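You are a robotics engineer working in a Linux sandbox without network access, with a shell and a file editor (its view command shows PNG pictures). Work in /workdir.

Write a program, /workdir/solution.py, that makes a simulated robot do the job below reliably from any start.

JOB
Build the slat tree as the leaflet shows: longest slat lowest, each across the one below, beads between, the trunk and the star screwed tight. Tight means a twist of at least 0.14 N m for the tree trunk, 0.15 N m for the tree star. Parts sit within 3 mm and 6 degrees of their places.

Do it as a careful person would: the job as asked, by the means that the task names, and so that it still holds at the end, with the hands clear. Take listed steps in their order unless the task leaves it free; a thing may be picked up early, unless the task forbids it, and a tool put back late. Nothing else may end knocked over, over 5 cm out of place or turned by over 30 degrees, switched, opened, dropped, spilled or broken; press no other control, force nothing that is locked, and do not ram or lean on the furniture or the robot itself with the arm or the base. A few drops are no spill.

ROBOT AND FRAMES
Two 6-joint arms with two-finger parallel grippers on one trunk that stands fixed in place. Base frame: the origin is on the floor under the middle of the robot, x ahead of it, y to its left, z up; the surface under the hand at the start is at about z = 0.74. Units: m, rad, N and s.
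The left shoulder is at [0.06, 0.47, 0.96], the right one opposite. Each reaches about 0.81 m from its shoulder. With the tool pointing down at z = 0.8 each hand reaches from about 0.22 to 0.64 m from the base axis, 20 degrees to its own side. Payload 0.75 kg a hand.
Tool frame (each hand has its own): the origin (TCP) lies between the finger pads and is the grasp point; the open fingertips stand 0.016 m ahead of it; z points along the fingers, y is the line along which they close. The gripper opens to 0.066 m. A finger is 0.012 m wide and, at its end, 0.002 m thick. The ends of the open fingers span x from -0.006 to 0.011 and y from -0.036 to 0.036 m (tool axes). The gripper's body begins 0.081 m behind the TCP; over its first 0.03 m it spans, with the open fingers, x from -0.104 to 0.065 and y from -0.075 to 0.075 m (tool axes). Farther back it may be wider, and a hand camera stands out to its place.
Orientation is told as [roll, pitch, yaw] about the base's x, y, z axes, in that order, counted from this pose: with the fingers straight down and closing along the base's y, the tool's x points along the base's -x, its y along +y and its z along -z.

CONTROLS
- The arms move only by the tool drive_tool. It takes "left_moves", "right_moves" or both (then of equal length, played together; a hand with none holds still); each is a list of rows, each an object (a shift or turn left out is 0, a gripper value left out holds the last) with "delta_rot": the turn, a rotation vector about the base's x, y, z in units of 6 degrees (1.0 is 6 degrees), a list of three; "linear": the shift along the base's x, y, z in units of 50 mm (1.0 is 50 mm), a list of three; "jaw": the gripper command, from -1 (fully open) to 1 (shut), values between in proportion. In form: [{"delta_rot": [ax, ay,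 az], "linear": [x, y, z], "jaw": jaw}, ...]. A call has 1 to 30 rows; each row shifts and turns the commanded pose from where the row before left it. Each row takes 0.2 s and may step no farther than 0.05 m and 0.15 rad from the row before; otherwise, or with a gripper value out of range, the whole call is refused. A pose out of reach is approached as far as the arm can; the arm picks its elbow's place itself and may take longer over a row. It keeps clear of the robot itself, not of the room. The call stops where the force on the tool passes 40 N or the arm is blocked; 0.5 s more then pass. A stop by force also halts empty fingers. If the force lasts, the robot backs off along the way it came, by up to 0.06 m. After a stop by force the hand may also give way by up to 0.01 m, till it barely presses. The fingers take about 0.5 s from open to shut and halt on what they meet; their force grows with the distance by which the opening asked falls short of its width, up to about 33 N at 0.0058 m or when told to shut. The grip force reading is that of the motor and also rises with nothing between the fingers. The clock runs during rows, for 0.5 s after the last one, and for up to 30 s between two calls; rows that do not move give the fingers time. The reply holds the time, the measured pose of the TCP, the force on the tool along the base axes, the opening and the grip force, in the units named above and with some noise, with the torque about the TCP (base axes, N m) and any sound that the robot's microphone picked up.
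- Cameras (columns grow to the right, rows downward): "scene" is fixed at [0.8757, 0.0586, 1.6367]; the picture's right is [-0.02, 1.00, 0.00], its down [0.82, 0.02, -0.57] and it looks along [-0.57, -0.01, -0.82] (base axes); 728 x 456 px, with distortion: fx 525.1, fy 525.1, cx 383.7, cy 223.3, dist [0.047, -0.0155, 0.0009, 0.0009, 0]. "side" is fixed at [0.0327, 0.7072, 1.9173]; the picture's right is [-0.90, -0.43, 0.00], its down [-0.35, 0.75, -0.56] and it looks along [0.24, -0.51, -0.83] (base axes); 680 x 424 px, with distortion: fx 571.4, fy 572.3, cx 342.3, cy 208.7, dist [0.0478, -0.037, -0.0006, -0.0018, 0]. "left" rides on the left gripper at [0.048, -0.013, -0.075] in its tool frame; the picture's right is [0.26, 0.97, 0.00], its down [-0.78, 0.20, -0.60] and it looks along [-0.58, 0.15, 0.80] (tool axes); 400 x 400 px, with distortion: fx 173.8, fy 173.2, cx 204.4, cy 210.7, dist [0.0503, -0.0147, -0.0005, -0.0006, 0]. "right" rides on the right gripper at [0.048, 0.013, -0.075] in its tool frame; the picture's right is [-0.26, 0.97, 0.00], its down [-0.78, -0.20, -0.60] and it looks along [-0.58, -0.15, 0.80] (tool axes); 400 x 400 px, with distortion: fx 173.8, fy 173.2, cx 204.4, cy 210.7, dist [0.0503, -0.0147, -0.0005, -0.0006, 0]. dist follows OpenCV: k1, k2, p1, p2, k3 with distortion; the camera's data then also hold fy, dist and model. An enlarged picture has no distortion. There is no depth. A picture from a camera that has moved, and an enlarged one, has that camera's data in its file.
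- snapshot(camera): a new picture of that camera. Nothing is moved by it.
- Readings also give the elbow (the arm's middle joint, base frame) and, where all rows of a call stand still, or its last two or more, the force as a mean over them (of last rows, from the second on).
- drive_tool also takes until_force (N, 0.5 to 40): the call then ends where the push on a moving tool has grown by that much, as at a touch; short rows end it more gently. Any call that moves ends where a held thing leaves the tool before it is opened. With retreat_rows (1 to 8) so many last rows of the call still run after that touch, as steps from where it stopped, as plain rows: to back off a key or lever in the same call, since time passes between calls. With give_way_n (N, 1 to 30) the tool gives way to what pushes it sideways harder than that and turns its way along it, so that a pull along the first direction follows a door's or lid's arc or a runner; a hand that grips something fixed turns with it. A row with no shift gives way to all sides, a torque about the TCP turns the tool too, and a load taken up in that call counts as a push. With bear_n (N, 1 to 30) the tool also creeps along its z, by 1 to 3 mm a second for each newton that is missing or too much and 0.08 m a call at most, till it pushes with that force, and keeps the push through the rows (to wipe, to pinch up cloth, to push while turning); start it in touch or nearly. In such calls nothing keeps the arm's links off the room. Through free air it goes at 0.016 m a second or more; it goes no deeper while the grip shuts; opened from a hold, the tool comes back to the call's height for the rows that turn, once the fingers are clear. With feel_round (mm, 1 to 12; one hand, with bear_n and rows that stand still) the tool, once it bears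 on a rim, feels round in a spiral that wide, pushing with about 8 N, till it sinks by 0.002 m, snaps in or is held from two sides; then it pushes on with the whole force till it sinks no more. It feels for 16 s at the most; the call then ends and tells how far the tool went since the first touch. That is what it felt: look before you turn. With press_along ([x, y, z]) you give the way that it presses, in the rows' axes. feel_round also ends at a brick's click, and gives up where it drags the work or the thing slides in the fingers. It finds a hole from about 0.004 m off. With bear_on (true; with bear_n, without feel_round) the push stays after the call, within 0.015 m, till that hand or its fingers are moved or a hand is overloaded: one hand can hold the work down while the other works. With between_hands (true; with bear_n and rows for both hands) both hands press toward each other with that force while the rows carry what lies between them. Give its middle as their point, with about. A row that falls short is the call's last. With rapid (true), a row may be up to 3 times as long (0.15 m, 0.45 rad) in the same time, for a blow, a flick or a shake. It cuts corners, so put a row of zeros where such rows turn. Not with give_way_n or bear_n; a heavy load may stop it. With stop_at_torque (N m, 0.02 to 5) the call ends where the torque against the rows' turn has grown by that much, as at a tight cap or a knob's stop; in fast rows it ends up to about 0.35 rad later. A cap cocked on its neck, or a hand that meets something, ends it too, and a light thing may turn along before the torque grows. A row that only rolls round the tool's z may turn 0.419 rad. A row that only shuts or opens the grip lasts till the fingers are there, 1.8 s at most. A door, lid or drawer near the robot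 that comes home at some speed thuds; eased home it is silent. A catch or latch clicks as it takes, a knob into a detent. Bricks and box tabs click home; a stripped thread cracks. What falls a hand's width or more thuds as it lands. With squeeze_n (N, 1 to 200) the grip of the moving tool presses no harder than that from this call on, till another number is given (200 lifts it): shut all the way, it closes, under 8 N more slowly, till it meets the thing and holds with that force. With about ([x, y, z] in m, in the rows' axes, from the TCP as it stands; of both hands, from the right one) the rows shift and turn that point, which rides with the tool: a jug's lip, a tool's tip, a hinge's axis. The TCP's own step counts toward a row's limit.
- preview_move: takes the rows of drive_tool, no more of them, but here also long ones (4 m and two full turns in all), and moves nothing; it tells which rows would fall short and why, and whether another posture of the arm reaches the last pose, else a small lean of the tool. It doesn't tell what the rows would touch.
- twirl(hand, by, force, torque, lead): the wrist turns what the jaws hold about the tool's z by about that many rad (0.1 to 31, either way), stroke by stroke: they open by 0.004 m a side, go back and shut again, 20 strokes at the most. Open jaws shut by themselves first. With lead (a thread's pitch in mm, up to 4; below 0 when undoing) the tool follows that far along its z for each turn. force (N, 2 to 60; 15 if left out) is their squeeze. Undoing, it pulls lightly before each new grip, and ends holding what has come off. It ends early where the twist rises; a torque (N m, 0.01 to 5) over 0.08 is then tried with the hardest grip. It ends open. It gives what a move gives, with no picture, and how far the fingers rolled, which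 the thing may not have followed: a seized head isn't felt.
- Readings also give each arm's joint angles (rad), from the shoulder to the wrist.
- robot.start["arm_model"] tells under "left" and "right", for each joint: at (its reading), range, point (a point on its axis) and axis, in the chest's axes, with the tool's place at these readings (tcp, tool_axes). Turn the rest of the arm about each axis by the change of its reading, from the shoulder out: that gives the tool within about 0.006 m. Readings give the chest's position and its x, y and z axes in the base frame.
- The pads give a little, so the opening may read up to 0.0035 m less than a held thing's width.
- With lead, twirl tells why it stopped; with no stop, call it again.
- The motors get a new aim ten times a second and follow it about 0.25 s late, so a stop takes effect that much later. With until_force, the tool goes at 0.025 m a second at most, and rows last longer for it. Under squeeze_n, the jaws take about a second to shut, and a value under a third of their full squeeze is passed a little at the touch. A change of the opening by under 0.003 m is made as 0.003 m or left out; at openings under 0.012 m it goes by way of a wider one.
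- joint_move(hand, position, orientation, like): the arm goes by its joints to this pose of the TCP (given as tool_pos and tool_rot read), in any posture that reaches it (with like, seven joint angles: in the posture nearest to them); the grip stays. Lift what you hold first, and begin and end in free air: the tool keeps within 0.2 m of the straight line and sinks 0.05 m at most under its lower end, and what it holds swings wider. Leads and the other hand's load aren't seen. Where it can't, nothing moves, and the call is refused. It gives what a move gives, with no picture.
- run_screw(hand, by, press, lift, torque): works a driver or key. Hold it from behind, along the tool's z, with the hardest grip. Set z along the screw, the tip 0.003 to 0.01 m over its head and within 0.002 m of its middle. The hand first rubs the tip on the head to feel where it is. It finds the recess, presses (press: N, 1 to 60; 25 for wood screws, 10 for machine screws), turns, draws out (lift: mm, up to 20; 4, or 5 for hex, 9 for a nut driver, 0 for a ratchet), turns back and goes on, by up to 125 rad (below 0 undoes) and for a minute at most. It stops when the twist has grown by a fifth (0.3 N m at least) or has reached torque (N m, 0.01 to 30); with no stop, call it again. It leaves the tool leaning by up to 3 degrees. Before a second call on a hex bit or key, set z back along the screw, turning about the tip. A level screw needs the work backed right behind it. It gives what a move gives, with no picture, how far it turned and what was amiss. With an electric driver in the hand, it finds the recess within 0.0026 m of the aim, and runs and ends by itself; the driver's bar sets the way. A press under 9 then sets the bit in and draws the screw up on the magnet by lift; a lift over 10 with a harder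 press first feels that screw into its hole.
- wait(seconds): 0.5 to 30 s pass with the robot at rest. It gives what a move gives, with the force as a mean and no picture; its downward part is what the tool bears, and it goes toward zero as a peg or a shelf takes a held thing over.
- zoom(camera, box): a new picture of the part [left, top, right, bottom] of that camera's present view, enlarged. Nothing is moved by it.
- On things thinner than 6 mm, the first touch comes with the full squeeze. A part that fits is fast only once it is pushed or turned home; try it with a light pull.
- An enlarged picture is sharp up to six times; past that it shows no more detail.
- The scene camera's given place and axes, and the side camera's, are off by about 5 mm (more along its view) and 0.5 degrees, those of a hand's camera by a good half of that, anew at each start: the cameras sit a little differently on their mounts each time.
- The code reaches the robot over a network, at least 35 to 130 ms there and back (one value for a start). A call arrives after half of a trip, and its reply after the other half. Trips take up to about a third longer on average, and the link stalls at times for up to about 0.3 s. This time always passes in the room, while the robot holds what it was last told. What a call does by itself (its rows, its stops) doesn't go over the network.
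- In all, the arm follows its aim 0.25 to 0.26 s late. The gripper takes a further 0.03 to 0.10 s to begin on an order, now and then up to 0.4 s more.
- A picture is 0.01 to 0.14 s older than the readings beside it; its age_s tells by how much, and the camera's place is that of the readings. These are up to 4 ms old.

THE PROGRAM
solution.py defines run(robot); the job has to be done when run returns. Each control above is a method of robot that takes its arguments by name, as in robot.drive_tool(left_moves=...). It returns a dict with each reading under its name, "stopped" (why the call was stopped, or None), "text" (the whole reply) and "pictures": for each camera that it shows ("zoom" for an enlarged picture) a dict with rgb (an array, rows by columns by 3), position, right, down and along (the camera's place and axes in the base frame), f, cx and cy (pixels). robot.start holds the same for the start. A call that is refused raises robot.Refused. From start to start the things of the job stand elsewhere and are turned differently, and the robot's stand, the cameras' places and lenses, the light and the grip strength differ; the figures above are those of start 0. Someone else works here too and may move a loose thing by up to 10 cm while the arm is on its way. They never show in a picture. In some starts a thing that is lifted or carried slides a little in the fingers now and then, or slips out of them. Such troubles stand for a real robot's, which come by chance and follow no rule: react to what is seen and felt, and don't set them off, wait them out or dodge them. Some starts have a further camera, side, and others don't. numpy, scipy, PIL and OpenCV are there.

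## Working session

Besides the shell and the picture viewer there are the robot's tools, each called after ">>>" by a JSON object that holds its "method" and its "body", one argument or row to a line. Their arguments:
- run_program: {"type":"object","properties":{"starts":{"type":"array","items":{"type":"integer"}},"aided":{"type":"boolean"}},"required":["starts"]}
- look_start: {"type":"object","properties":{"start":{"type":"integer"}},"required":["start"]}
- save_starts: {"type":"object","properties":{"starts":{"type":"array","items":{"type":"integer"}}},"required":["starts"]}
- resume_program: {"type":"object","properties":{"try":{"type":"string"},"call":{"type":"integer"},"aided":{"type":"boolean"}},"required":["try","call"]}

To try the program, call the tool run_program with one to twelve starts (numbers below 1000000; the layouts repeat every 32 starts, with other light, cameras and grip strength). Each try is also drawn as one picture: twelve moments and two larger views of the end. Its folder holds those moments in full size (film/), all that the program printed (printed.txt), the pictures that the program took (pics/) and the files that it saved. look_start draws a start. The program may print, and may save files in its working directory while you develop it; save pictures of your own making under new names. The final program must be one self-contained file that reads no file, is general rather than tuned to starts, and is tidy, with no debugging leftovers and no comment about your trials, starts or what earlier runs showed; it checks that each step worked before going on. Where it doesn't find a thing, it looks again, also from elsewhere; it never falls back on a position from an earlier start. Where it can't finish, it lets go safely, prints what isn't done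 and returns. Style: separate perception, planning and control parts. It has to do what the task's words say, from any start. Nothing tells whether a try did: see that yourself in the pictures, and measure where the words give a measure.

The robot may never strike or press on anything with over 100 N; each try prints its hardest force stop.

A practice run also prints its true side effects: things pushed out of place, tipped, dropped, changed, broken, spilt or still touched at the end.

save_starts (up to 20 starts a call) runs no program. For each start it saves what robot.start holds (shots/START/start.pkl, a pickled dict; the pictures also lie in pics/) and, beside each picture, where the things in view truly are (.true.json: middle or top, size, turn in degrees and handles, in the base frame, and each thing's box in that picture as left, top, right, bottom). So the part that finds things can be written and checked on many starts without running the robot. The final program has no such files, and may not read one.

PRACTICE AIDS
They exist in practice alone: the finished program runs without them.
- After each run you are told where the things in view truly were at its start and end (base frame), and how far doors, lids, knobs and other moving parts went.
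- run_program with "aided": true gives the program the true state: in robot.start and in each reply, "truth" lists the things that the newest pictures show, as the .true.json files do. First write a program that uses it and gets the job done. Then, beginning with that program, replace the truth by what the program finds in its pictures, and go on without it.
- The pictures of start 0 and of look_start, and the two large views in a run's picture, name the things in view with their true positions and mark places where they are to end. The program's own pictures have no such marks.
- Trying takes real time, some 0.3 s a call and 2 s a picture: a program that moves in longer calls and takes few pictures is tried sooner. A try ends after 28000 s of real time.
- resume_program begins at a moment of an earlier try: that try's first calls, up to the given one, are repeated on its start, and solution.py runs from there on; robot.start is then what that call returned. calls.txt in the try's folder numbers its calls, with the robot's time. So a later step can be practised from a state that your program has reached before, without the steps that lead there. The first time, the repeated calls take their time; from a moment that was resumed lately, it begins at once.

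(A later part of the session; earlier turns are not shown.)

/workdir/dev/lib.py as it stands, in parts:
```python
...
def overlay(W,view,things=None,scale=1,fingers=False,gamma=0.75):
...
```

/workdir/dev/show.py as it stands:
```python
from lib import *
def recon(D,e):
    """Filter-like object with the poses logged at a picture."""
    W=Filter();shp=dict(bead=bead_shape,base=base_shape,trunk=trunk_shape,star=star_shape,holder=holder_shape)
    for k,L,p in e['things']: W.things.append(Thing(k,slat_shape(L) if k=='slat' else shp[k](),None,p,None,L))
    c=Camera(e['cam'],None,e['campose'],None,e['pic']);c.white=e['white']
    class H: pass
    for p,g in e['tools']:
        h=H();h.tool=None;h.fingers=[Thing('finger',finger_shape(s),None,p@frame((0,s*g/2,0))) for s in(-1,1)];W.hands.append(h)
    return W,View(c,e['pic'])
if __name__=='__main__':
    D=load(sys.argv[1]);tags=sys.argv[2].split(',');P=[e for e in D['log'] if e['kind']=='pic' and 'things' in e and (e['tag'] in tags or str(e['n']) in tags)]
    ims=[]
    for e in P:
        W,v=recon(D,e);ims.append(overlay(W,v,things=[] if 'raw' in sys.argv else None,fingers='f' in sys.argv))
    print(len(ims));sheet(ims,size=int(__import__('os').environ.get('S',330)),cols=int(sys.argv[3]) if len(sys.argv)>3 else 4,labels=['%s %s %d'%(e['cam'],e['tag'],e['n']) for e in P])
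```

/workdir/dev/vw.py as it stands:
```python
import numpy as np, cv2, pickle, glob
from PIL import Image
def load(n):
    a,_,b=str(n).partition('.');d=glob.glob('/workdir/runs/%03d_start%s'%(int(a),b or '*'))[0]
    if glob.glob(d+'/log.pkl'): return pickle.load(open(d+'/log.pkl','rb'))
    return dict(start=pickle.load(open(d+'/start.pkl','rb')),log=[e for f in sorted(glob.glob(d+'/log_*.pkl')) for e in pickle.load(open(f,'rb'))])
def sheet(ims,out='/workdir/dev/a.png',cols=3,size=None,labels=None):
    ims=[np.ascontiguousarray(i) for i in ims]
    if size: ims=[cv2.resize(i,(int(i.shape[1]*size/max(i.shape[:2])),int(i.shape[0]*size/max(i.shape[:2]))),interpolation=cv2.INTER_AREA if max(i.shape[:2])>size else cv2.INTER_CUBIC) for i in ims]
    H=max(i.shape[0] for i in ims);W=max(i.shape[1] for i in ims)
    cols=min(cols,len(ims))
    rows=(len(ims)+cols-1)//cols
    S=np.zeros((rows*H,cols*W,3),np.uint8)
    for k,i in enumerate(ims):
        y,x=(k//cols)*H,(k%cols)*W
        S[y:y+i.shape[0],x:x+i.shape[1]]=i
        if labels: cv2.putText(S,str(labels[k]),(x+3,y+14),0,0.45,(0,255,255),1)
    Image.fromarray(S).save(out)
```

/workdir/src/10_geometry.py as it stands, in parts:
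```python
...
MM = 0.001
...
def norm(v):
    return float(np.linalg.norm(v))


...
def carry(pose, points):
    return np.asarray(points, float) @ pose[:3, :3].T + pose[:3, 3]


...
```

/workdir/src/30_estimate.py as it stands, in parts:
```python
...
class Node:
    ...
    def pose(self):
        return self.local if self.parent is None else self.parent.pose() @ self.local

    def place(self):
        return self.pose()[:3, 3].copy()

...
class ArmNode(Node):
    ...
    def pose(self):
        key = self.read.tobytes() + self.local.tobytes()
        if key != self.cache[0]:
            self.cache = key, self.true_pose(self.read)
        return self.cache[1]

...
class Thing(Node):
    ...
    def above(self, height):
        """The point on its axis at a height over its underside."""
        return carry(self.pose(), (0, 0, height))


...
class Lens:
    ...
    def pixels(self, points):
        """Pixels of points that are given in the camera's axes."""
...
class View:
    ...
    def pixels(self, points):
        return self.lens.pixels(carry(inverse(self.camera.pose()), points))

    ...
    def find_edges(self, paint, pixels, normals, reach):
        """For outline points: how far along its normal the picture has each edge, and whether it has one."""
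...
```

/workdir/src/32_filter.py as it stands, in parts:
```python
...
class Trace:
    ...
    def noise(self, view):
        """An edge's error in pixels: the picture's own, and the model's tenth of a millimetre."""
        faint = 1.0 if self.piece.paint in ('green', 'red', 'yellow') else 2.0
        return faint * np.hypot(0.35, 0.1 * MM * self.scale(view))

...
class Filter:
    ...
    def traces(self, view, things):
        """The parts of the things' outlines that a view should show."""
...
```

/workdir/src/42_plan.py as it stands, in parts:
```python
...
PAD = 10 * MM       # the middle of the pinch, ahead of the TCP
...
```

```bash
cd /workdir/dev; cp -r ../src src_bak2; cat > g1.py <<'E'
"""Share of matched edges at the telling ends of parts, at the logged fits."""
from lib import *
from show import recon
from collections import Counter
def groups(t,tr):
    P=tr.points
    if tr.piece.paint=='hole': return [('hole',np.ones(len(P),bool))]
    if t.kind=='slat': return [('end',s*P[:,0]>t.length/2-10*MM) for s in(-1,1)]
    if t.kind=='trunk': return [('collar',np.ones(len(P),bool))] if tr.piece.paint=='brown' else [('tip',P[:,2]>184.5*MM)]
    return []
tot=Counter();bad=Counter();ex=[]
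for run in sys.argv[1:]:
    D=load(run)
    for e in D['log']:
        if e['kind']!='pic' or 'things' not in e or e['n']%2: continue
        W,v=recon(D,e)
        for h in W.hands: h.body_balls=lambda q:np.zeros((1,4));h.arm=type('A',(),{'read':None})
        T=[t for t in W.things if t.kind in('slat','trunk','bead')];trs=W.traces(v,T)
        for t in T:
            held=any(g<.026 and norm(carry(p,(0,0,PAD))-t.above({'trunk':.145}.get(t.kind,.005)))<(.045 if t.kind=='slat' else .015) for p,g in e['tools'])
            where='held' if held else 'tree' if t.place()[2]>.76 else 'table'
            n=m=0;G=[]
            for tr in trs:
                if tr.thing is t:
                    px=v.pixels(carry(t.pose(),tr.points));off,found=v.find_edges(tr.piece.paint,px,tr.normals,np.full(len(px),3.+tr.noise(v)))
                    ok=found&(np.abs(off)<1.2+1.2*tr.noise(v))
                    if tr.piece.paint!='hole': n+=len(ok);m+=ok.sum()
                    G+=[(g,k.sum(),ok[k].mean()) for g,k in groups(t,tr) if k.sum()>=6]
            if n>=8 and m/n>=.6:
                for g,k,s in G:
                    key=(t.kind,g,where,'hand' if e['cam'] in('left','right') else 'fixed');tot[key]+=1
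                    if s<.3: bad[key]+=1;ex.append((key,run,e['n'],int(k),round(s,2),int(t.length*1000)))
for k in sorted(tot): print(k,tot[k],bad[k],[x[1:] for x in ex if x[0]==k][:5])
E
time python g1.py 22.32 22.35 22.36 22.38 22.41 22.42
```

```text
('bead', 'hole', 'held', 'fixed') 6 0 []
('bead', 'hole', 'held', 'hand') 112 2 [('22.38', 68, 19, np.float64(0.05), 0), ('22.38', 618, 20, np.float64(0.0), 0)]
('bead', 'hole', 'table', 'fixed') 21 0 []
('bead', 'hole', 'table', 'hand') 60 0 []
('bead', 'hole', 'tree', 'fixed') 13 2 [('22.36', 286, 10, np.float64(0.1), 0), ('22.36', 304, 10, np.float64(0.1), 0)]
('bead', 'hole', 'tree', 'hand') 21 1 [('22.35', 678, 9, np.float64(0.0), 0)]
('slat', 'end', 'held', 'fixed') 27 10 [('22.32', 314, 8, np.float64(0.0), 165), ('22.32', 314, 9, np.float64(0.0), 165), ('22.38', 510, 13, np.float64(0.0), 140), ('22.38', 510, 11, np.float64(0.0), 140), ('22.38', 520, 11, np.float64(0.0), 140)]
('slat', 'end', 'held', 'hand') 227 22 [('22.32', 308, 13, np.float64(0.0), 165), ('22.32', 652, 6, np.float64(0.0), 65), ('22.35', 420, 6, np.float64(0.0), 140), ('22.35', 678, 11, np.float64(0.0), 65), ('22.35', 682, 8, np.float64(0.0), 65)]
('slat', 'end', 'table', 'fixed') 307 3 [('22.32', 4, 7, np.float64(0.0), 90), ('22.38', 6, 10, np.float64(0.2), 190), ('22.38', 8, 9, np.float64(0.11), 190)]
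('slat', 'end', 'table', 'hand') 464 11 [('22.32', 102, 10, np.float64(0.2), 140), ('22.38', 44, 24, np.float64(0.21), 90), ('22.38', 52, 31, np.float64(0.23), 90), ('22.38', 316, 12, np.float64(0.17), 165), ('22.38', 564, 6, np.float64(0.0), 140)]
('slat', 'end', 'tree', 'fixed') 360 4 [('22.32', 438, 16, np.float64(0.12), 165), ('22.32', 480, 17, np.float64(0.06), 165), ('22.32', 562, 12, np.float64(0.25), 115), ('22.36', 482, 10, np.float64(0.0), 140)]
('slat', 'end', 'tree', 'hand') 633 4 [('22.35', 698, 11, np.float64(0.0), 65), ('22.36', 688, 9, np.float64(0.0), 90), ('22.38', 362, 6, np.float64(0.17), 190), ('22.42', 718, 6, np.float64(0.17), 90)]
('slat', 'hole', 'held', 'fixed') 12 0 []
('slat', 'hole', 'held', 'hand') 102 14 [('22.32', 388, 69, np.float64(0.07), 140), ('22.32', 636, 97, np.float64(0.24), 65), ('22.35', 498, 84, np.float64(0.21), 115), ('22.35', 674, 97, np.float64(0.28), 65), ('22.36', 514, 83, np.float64(0.22), 115)]
('slat', 'hole', 'table', 'fixed') 6 0 []
('slat', 'hole', 'table', 'hand') 44 1 [('22.38', 566, 16, np.float64(0.0), 140)]
('slat', 'hole', 'tree', 'fixed') 7 0 []
('slat', 'hole', 'tree', 'hand') 26 0 []
('trunk', 'collar', 'held', 'fixed') 3 0 []
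('trunk', 'collar', 'held', 'hand') 65 6 [('22.36', 138, 39, np.float64(0.15), 0), ('22.36', 148, 39, np.float64(0.18), 0), ('22.36', 158, 39, np.float64(0.13), 0), ('22.38', 146, 97, np.float64(0.3), 0), ('22.41', 286, 41, np.float64(0.2), 0)]
('trunk', 'collar', 'table', 'fixed') 13 3 [('22.32', 8, 32, np.float64(0.22), 0), ('22.36', 4, 14, np.float64(0.29), 0), ('22.38', 4, 16, np.float64(0.12), 0)]
('trunk', 'collar', 'table', 'hand') 26 0 []
('trunk', 'collar', 'tree', 'fixed') 33 1 [('22.36', 336, 6, np.float64(0.0), 0)]
('trunk', 'collar', 'tree', 'hand') 60 17 [('22.32', 266, 19, np.float64(0.0), 0), ('22.32', 582, 6, np.float64(0.0), 0), ('22.35', 274, 10, np.float64(0.0), 0), ('22.35', 290, 6, np.float64(0.0), 0), ('22.36', 106, 35, np.float64(0.14), 0)]
('trunk', 'tip', 'held', 'hand') 6 0 []
('trunk', 'tip', 'table', 'fixed') 9 2 [('22.32', 6, 7, np.float64(0.0), 0), ('22.32', 8, 7, np.float64(0.0), 0)]
('trunk', 'tip', 'table', 'hand') 9 3 [('22.32', 82, 8, np.float64(0.0), 0), ('22.35', 108, 6, np.float64(0.0), 0), ('22.41', 144, 7, np.float64(0.0), 0)]
('trunk', 'tip', 'tree', 'fixed') 7 0 []
('trunk', 'tip', 'tree', 'hand') 208 4 [('22.36', 104, 11, np.float64(0.09), 0), ('22.36', 106, 9, np.float64(0.22), 0), ('22.36', 362, 21, np.float64(0.05), 0), ('22.42', 640, 20, np.float64(0.0), 0)]
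real	0m31.921s
user	0m31.406s
sys	0m0.656s
```

```bash
cd /workdir/dev; cat > many.py <<'E'
from lib import *
from show import recon
import os
ims=[];L=[]
for spec in sys.argv[2:]:
    run,_,ns=spec.partition(':');D=load(run)
    for e in D['log']:
        if e['kind']=='pic' and str(e['n']) in ns.split(','):
            if 'things' in e and not os.environ.get('RAW'):
                W,v=recon(D,e)
                for h in W.hands: h.body_balls=lambda q:np.zeros((1,4));h.arm=type('A',(),{'read':None})
                ims.append(overlay(W,v))
            else: ims.append(e['pic']['rgb'])
            L.append('%s %d %s %s'%(run,e['n'],e['cam'][:2],e['tag']))
sheet(ims,cols=int(sys.argv[1]),size=int(os.environ.get('S',350)),labels=L)
E
python many.py 4 22.32:308,314,388,636 22.35:420,498,678 22.38:510
```

```text
(no output)
```

View /workdir/dev/a.png

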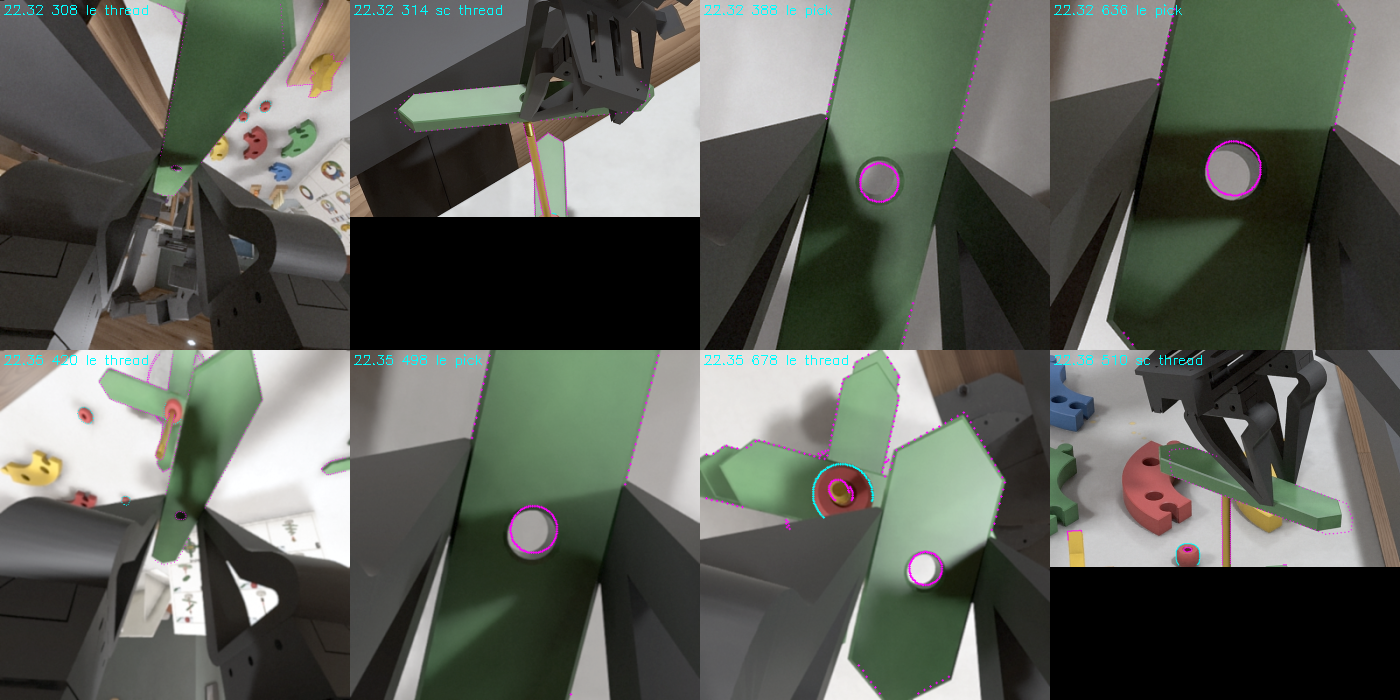

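```bash
cd /workdir/dev; python - <<'E'
from vw import *
np.set_printoptions(precision=1,suppress=True,linewidth=200)
for r,a0,a1 in ((42,985,1030),(38,930,965)):
    D=load('22.%d'%r);prev=None
    for e in D['log']:
        if a0<=e['n']<=a1:
            if e['kind']=='move':
                R=e['r'];p=np.array(R['right_tool_pos']);az=np.arctan2(p[1]+.47,p[0]-.06);B=np.array([[np.cos(az),-np.sin(az),0],[np.sin(az),np.cos(az),0],[0,0,1]])
                rows=e['args'].get('right_moves')
                if rows and prev is not None:
                    print(e['n'],'cmd',sum(np.array(x.get('linear',(0,0,0)),float) for x in rows)@B*50,'rot %.1f'%(sum(x.get('delta_rot',(0,0,0))[2] for x in rows)*.1047),rows[0].get('jaw','') and 'jaw','moved',(p-prev)@B*1000,'F',np.array(R['right_contact_force'])@B,'T',R['right_ft_torque'][2],'L',np.array(R['left_contact_force']))
                prev=p
            elif e['truth'] and e['cam']=='right': print('   ',[(t['name'][-4:],(np.array(t['centre'])*1000).round().astype(int).tolist(),t['yaw'],t['tilt']) for t in e['truth'] if t['name'][-4:] in('star','base')])
E
```

```text
986 cmd [ 0.  0. -3.] rot 0.0  moved [-0.6 -0.1 -3.9] F [15.  -0.3  2.1] T 0.01 L [ 0.9 -0.5  0. ]
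    [('base', [360, -61, 759], 99.0, 0), ('star', [360, -62, 978], -166.0, 1)]
989 cmd [ 0.  0. -3.] rot 0.0  moved [ 0.4  0.2 -1. ] F [13.2  0.1  3.9] T 0.01 L [ 0.1 -0.4  0.5]
990 cmd [ 0.  0. -3.] rot 0.0  moved [ 0.7  0.2 -0.2] F [11.8 -0.7  5.4] T -0.02 L [1.2 0.  0.5]
1002 cmd [ 0.   0.  -3.7] rot 0.0  moved [ 0.3 -0.   0. ] F [ 8.  -0.5  5.5] T 0.01 L [-2.2  2.1 17.3]
1003 cmd [0. 0. 0.] rot -3.2  moved [ 2.  -4.1 -0.6] F [ 8.3 -1.4  3.1] T 0.06 L [-0.9  0.7 16.3]
1004 cmd [0. 0. 0.] rot -1.7  moved [-3.2  0.5 -0.7] F [-8.2 -1.1 -3.4] T 0.04 L [-0.7  1.2 14.9]
1005 cmd [-0.4  1.  12. ] rot 0.0  moved [-3.5  2.4  0.9] F [-14.3  -1.7 -14.7] T -0.05 L [-0.7  0.8 14.6]
1006 cmd [0. 0. 0.] rot 0.0 jaw moved [1.2 2.  2.1] F [-2.5  0.3 -2.1] T -0.01 L [-1.2  0.2 14.2]
1007 cmd [0. 0. 0.] rot 3.1  moved [-0.5  1.6  1.9] F [-4.4  0.1 -3.5] T -0.01 L [-0.7  0.  16.7]
    [('base', [358, -66, 758], 91.0, 0), ('star', [358, -66, 977], -92.0, 0)]
1009 cmd [ 0.9 -7.5 -5.9] rot 0.0  moved [ 3.5 -5.2 -0.5] F [9.5 0.7 3.6] T 0.0 L [-0.2  0.5 16.5]
1010 cmd [0. 0. 0.] rot 0.0 jaw moved [-0.2  1.1 -0.2] F [ 6.6 -0.6  3.7] T -0.04 L [-0.7 -0.1 14.2]
1011 cmd [  0.   0. -12.] rot 0.0  moved [-0.3 -0.3 -0.3] F [ 7.1 -0.1 14.6] T -0.01 L [-0.5  0.2 14.7]
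1012 cmd [0. 0. 0.] rot -3.1  moved [-0.8 -2.5 -0.8] F [-3.6  0.  10.1] T 0.06 L [-0.7  0.8 14.2]
1013 cmd [-0.3 -0.3 11.8] rot 0.0  moved [-1.8  0.2 -0.3] F [-14.6   0.1  -0.1] T 0.01 L [ 0.1  0.  14.2]
1014 cmd [0. 0. 0.] rot 0.0 jaw moved [-0.4 -0.1  0. ] F [-6.5 -0.3 -2.2] T 0.02 L [-1.  -0.8 15.3]
1015 cmd [0. 0. 0.] rot 3.1  moved [2.4 1.3 2. ] F [-4.6  1.   0.2] T 0.01 L [-0.4 -0.2 13.3]
    [('base', [359, -66, 758], 92.0, 0), ('star', [359, -66, 976], 93.0, 0)]
1017 cmd [-1.1 -0.6 -6. ] rot 0.0  moved [-0.7 -0.5 -5.3] F [7.8 0.3 3.2] T -0.02 L [-0.1  1.4 12.9]
1018 cmd [0. 0. 0.] rot 0.0 jaw moved [ 0.  -0.2 -0.2] F [10.6 -0.1  9. ] T -0.01 L [-0.7  0.  15.4]
1019 cmd [  0.   0. -12.] rot 0.0  moved [ 0.3  0.1 -0.1] F [ 5.6 -1.  15.9] T -0.01 L [-1.1  0.7 14.9]
1020 cmd [0. 0. 0.] rot -3.1  moved [-0.4 -0.3 -2.2] F [-3.5  0.8  9.7] T 0.03 L [-0.2  0.  14.2]
1021 cmd [ 0.3 -0.  11.9] rot 0.0  moved [-0.8  0.1  0.5] F [-10.3   1.2  -1.1] T -0.01 L [-0.1 -0.1 13.4]
1022 cmd [0. 0. 0.] rot 0.0 jaw moved [-0.5  0.4 -0.1] F [3.5 0.1 1.5] T 0.05 L [ 0.1 -0.3 13.4]
1023 cmd [0. 0. 0.] rot 3.1  moved [ 0.7 -2.1  2.1] F [-1.2  0.7  0.7] T 0.06 L [-0.5 -0.1 13.8]
    [('base', [359, -66, 758], 92.0, 0), ('star', [359, -66, 976], -86.0, 0)]
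1025 cmd [ 0.5  3.8 -1.2] rot 0.0  moved [ 0.7  2.5 -0.3] F [ 2.  -0.2  1.6] T 0.01 L [ 0.   0.  15.2]
1026 cmd [0. 0. 0.] rot 0.0 jaw moved [ 0.1 -0.4 -0.2] F [ 4.8 -0.4  5.1] T 0.06 L [-0.7 -0.2 14.5]
1027 cmd [  0.   0. -12.] rot 0.0  moved [1.4 0.3 0.1] F [ 3.7  0.  16.1] T 0.06 L [-0.2  0.  14.5]
1028 cmd [0. 0. 0.] rot -3.1  moved [-1.6 -1.  -1.8] F [-6.9 -1.1  7.3] T 0.05 L [-0.3 -0.6 14.4]
1029 cmd [ 1.4  0.3 12.1] rot 0.0  moved [-0.   0.2  0.1] F [-11.7  -0.6   0.1] T -0.02 L [-0.6  0.7 13.7]
1030 cmd [0. 0. 0.] rot 0.0 jaw moved [ 0.1  1.  -0.2] F [-9.  -0.7 -2.4] T 0.03 L [-0.4 -0.9 15.6]
    [('base', [329, -50, 758], -126.0, 0), ('star', [329, -50, 976], 96.0, 0)]
932 cmd [ 0.   3.3 -0.2] rot 0.0  moved [0.1 1.6 0. ] F [-3.7  0.4 -0.5] T 0.01 L [ 0.5  0.5 17.7]
933 cmd [0. 0. 0.] rot 0.0 jaw moved [0.1 0.1 0.1] F [-9.7 -0.   0.4] T 0.01 L [-0.7  0.2 16.6]
934 cmd [  0.   0. -12.] rot 0.0  moved [ 1.5 -0.1  0. ] F [ 3.5 -0.3 16.7] T 0.02 L [ 0.   0.1 16. ]
935 cmd [0. 0. 0.] rot -3.1  moved [-0.6 -0.3 -1.3] F [ 1.4 -0.5 13.4] T 0.08 L [ 0.   0.3 16.6]
936 cmd [ 1.4 -0.  12. ] rot 0.0  moved [-0.2  0.1  0.1] F [-13.8   0.2   0.1] T 0.03 L [-0.3  0.8 17.2]
937 cmd [0. 0. 0.] rot 0.0 jaw moved [0.7 0.4 1.1] F [-5.4  1.3 -1. ] T 0.01 L [ 0.1 -0.7 16.2]
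938 cmd [0. 0. 0.] rot 3.1  moved [-0.4  1.   0.2] F [-5.5  0.2 -1.7] T 0.02 L [-0.3 -1.  15.7]
    [('base', [329, -50, 758], -126.0, 0), ('star', [329, -50, 975], -84.0, 0)]
940 cmd [-0.9 -3.8 -0.8] rot 0.0  moved [ 0.1 -2.7 -0.3] F [5.9 0.7 4.3] T -0.01 L [-0.1  0.4 16.6]
941 cmd [0. 0. 0.] rot 0.0 jaw moved [-0.   1.2 -0.1] F [-1.9 -0.4  1.7] T 0.01 L [-0.8  0.5 16.6]
942 cmd [  0.   0. -12.] rot 0.0  moved [ 0.4 -0.1 -0.2] F [ 2.4  0.1 16.6] T 0.07 L [ 0.   0.5 16.1]
943 cmd [0. 0. 0.] rot -3.1  moved [-0.2 -0.2 -0.8] F [-6.2  0.9  9.5] T 0.03 L [ 0.   0.8 15.8]
944 cmd [ 0.4 -0.  11.9] rot 0.0  moved [-0.5  0.   0.2] F [-11.1   1.2   0.6] T 0.01 L [ 0.  -0.3 15.6]
945 cmd [0. 0. 0.] rot 0.0 jaw moved [-0.1 -1.5  0.1] F [-4.  -0.7  0.3] T 0.04 L [-1.2 -0.6 16. ]
946 cmd [0. 0. 0.] rot 3.1  moved [ 0.4 -1.   0.6] F [-2.9  0.6  1.2] T 0.02 L [-0.1  0.3 15.5]
    [('base', [330, -50, 758], -126.0, 0), ('star', [330, -49, 975], 97.0, 0)]
948 cmd [-0.3  4.8 -1.1] rot 0.0  moved [0.6 4.5 0. ] F [4.6 0.6 2.6] T 0.05 L [-0.9 -0.7 16.5]
949 cmd [0. 0. 0.] rot 0.0 jaw moved [ 0.3 -0.3 -0.9] F [-3.8  0.6  0.3] T 0.0 L [-0.5  0.3 17.3]
950 cmd [  0.   0. -12.] rot 0.0  moved [ 1.1 -0.2 -0.1] F [ 3.7 -0.1 17.1] T 0.04 L [ 0.2  0.5 15.7]
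951 cmd [0. 0. 0.] rot -3.1  moved [-1.4 -1.6 -1.3] F [ 1.4 -1.4 16. ] T 0.09 L [ 0.   0.  16.3]
952 cmd [ 1.1 -0.  12. ] rot 0.0  moved [-1.1  0.1  0.3] F [-14.3  -0.4   0. ] T 0.0 L [ 0.  -0.4 16.5]
953 cmd [0. 0. 0.] rot 0.0 jaw moved [0.1 2.4 0.8] F [-12.1   0.5  -3.3] T 0.02 L [-0.1 -0.1 17.1]
954 cmd [0. 0. 0.] rot 3.1  moved [1.2 0.6 0.1] F [-11.1   0.8  -4.7] T -0.04 L [-0.8  0.3 15. ]
    [('base', [330, -49, 758], -126.0, 0), ('star', [330, -49, 974], -84.0, 0)]
956 cmd [-0.7 -5.  -0.7] rot 0.0  moved [ 0.2 -4.3 -0.1] F [-2.3 -0.3  0.3] T -0.03 L [ 0.2 -0.2 15.9]
957 cmd [0. 0. 0.] rot 0.0 jaw moved [-0.2  1.2  0.2] F [1.7 0.5 4.4] T -0.01 L [-0.7 -0.4 16.2]
958 cmd [  0.   0. -12.] rot 0.0  moved [ 0.2 -0.1 -0.2] F [ 1.7 -0.4 17.1] T 0.05 L [ 0.3  0.4 16.7]
959 cmd [0. 0. 0.] rot -3.1  moved [ 0.1  0.3 -0.9] F [-6.1  0.1 10.6] T 0.08 L [-1.1  0.5 17.6]
960 cmd [ 0.1 -0.  11.9] rot 0.0  moved [-0.6  0.1  0.2] F [-10.2   0.9   0.3] T 0.03 L [-0.2 -0.8 17.5]
961 cmd [0. 0. 0.] rot 0.0 jaw moved [-0.4 -1.7  0.2] F [-5.6  1.  -2.1] T 0.0 L [-0.4 -0.9 16.2]
962 cmd [0. 0. 0.] rot 3.1  moved [-0.3 -1.6 -0.5] F [-3.2  0.  -0.1] T 0.0 L [ 0.6  0.3 16.6]
    [('base', [330, -49, 758], -125.0, 0), ('star', [330, -49, 974], 96.0, 0)]
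964 cmd [ 0.8  5.2 -0.2] rot 0.0  moved [0.3 4.8 0.1] F [-7.7  0.7 -1.8] T -0.01 L [ 0.1 -0.6 15.8]
965 cmd [0. 0. 0.] rot 0.0 jaw moved [ 0.4 -1.4 -0.1] F [-5.  -1.1 -0.3] T 0.03 L [ 0.3 -0.2 16.5]
```

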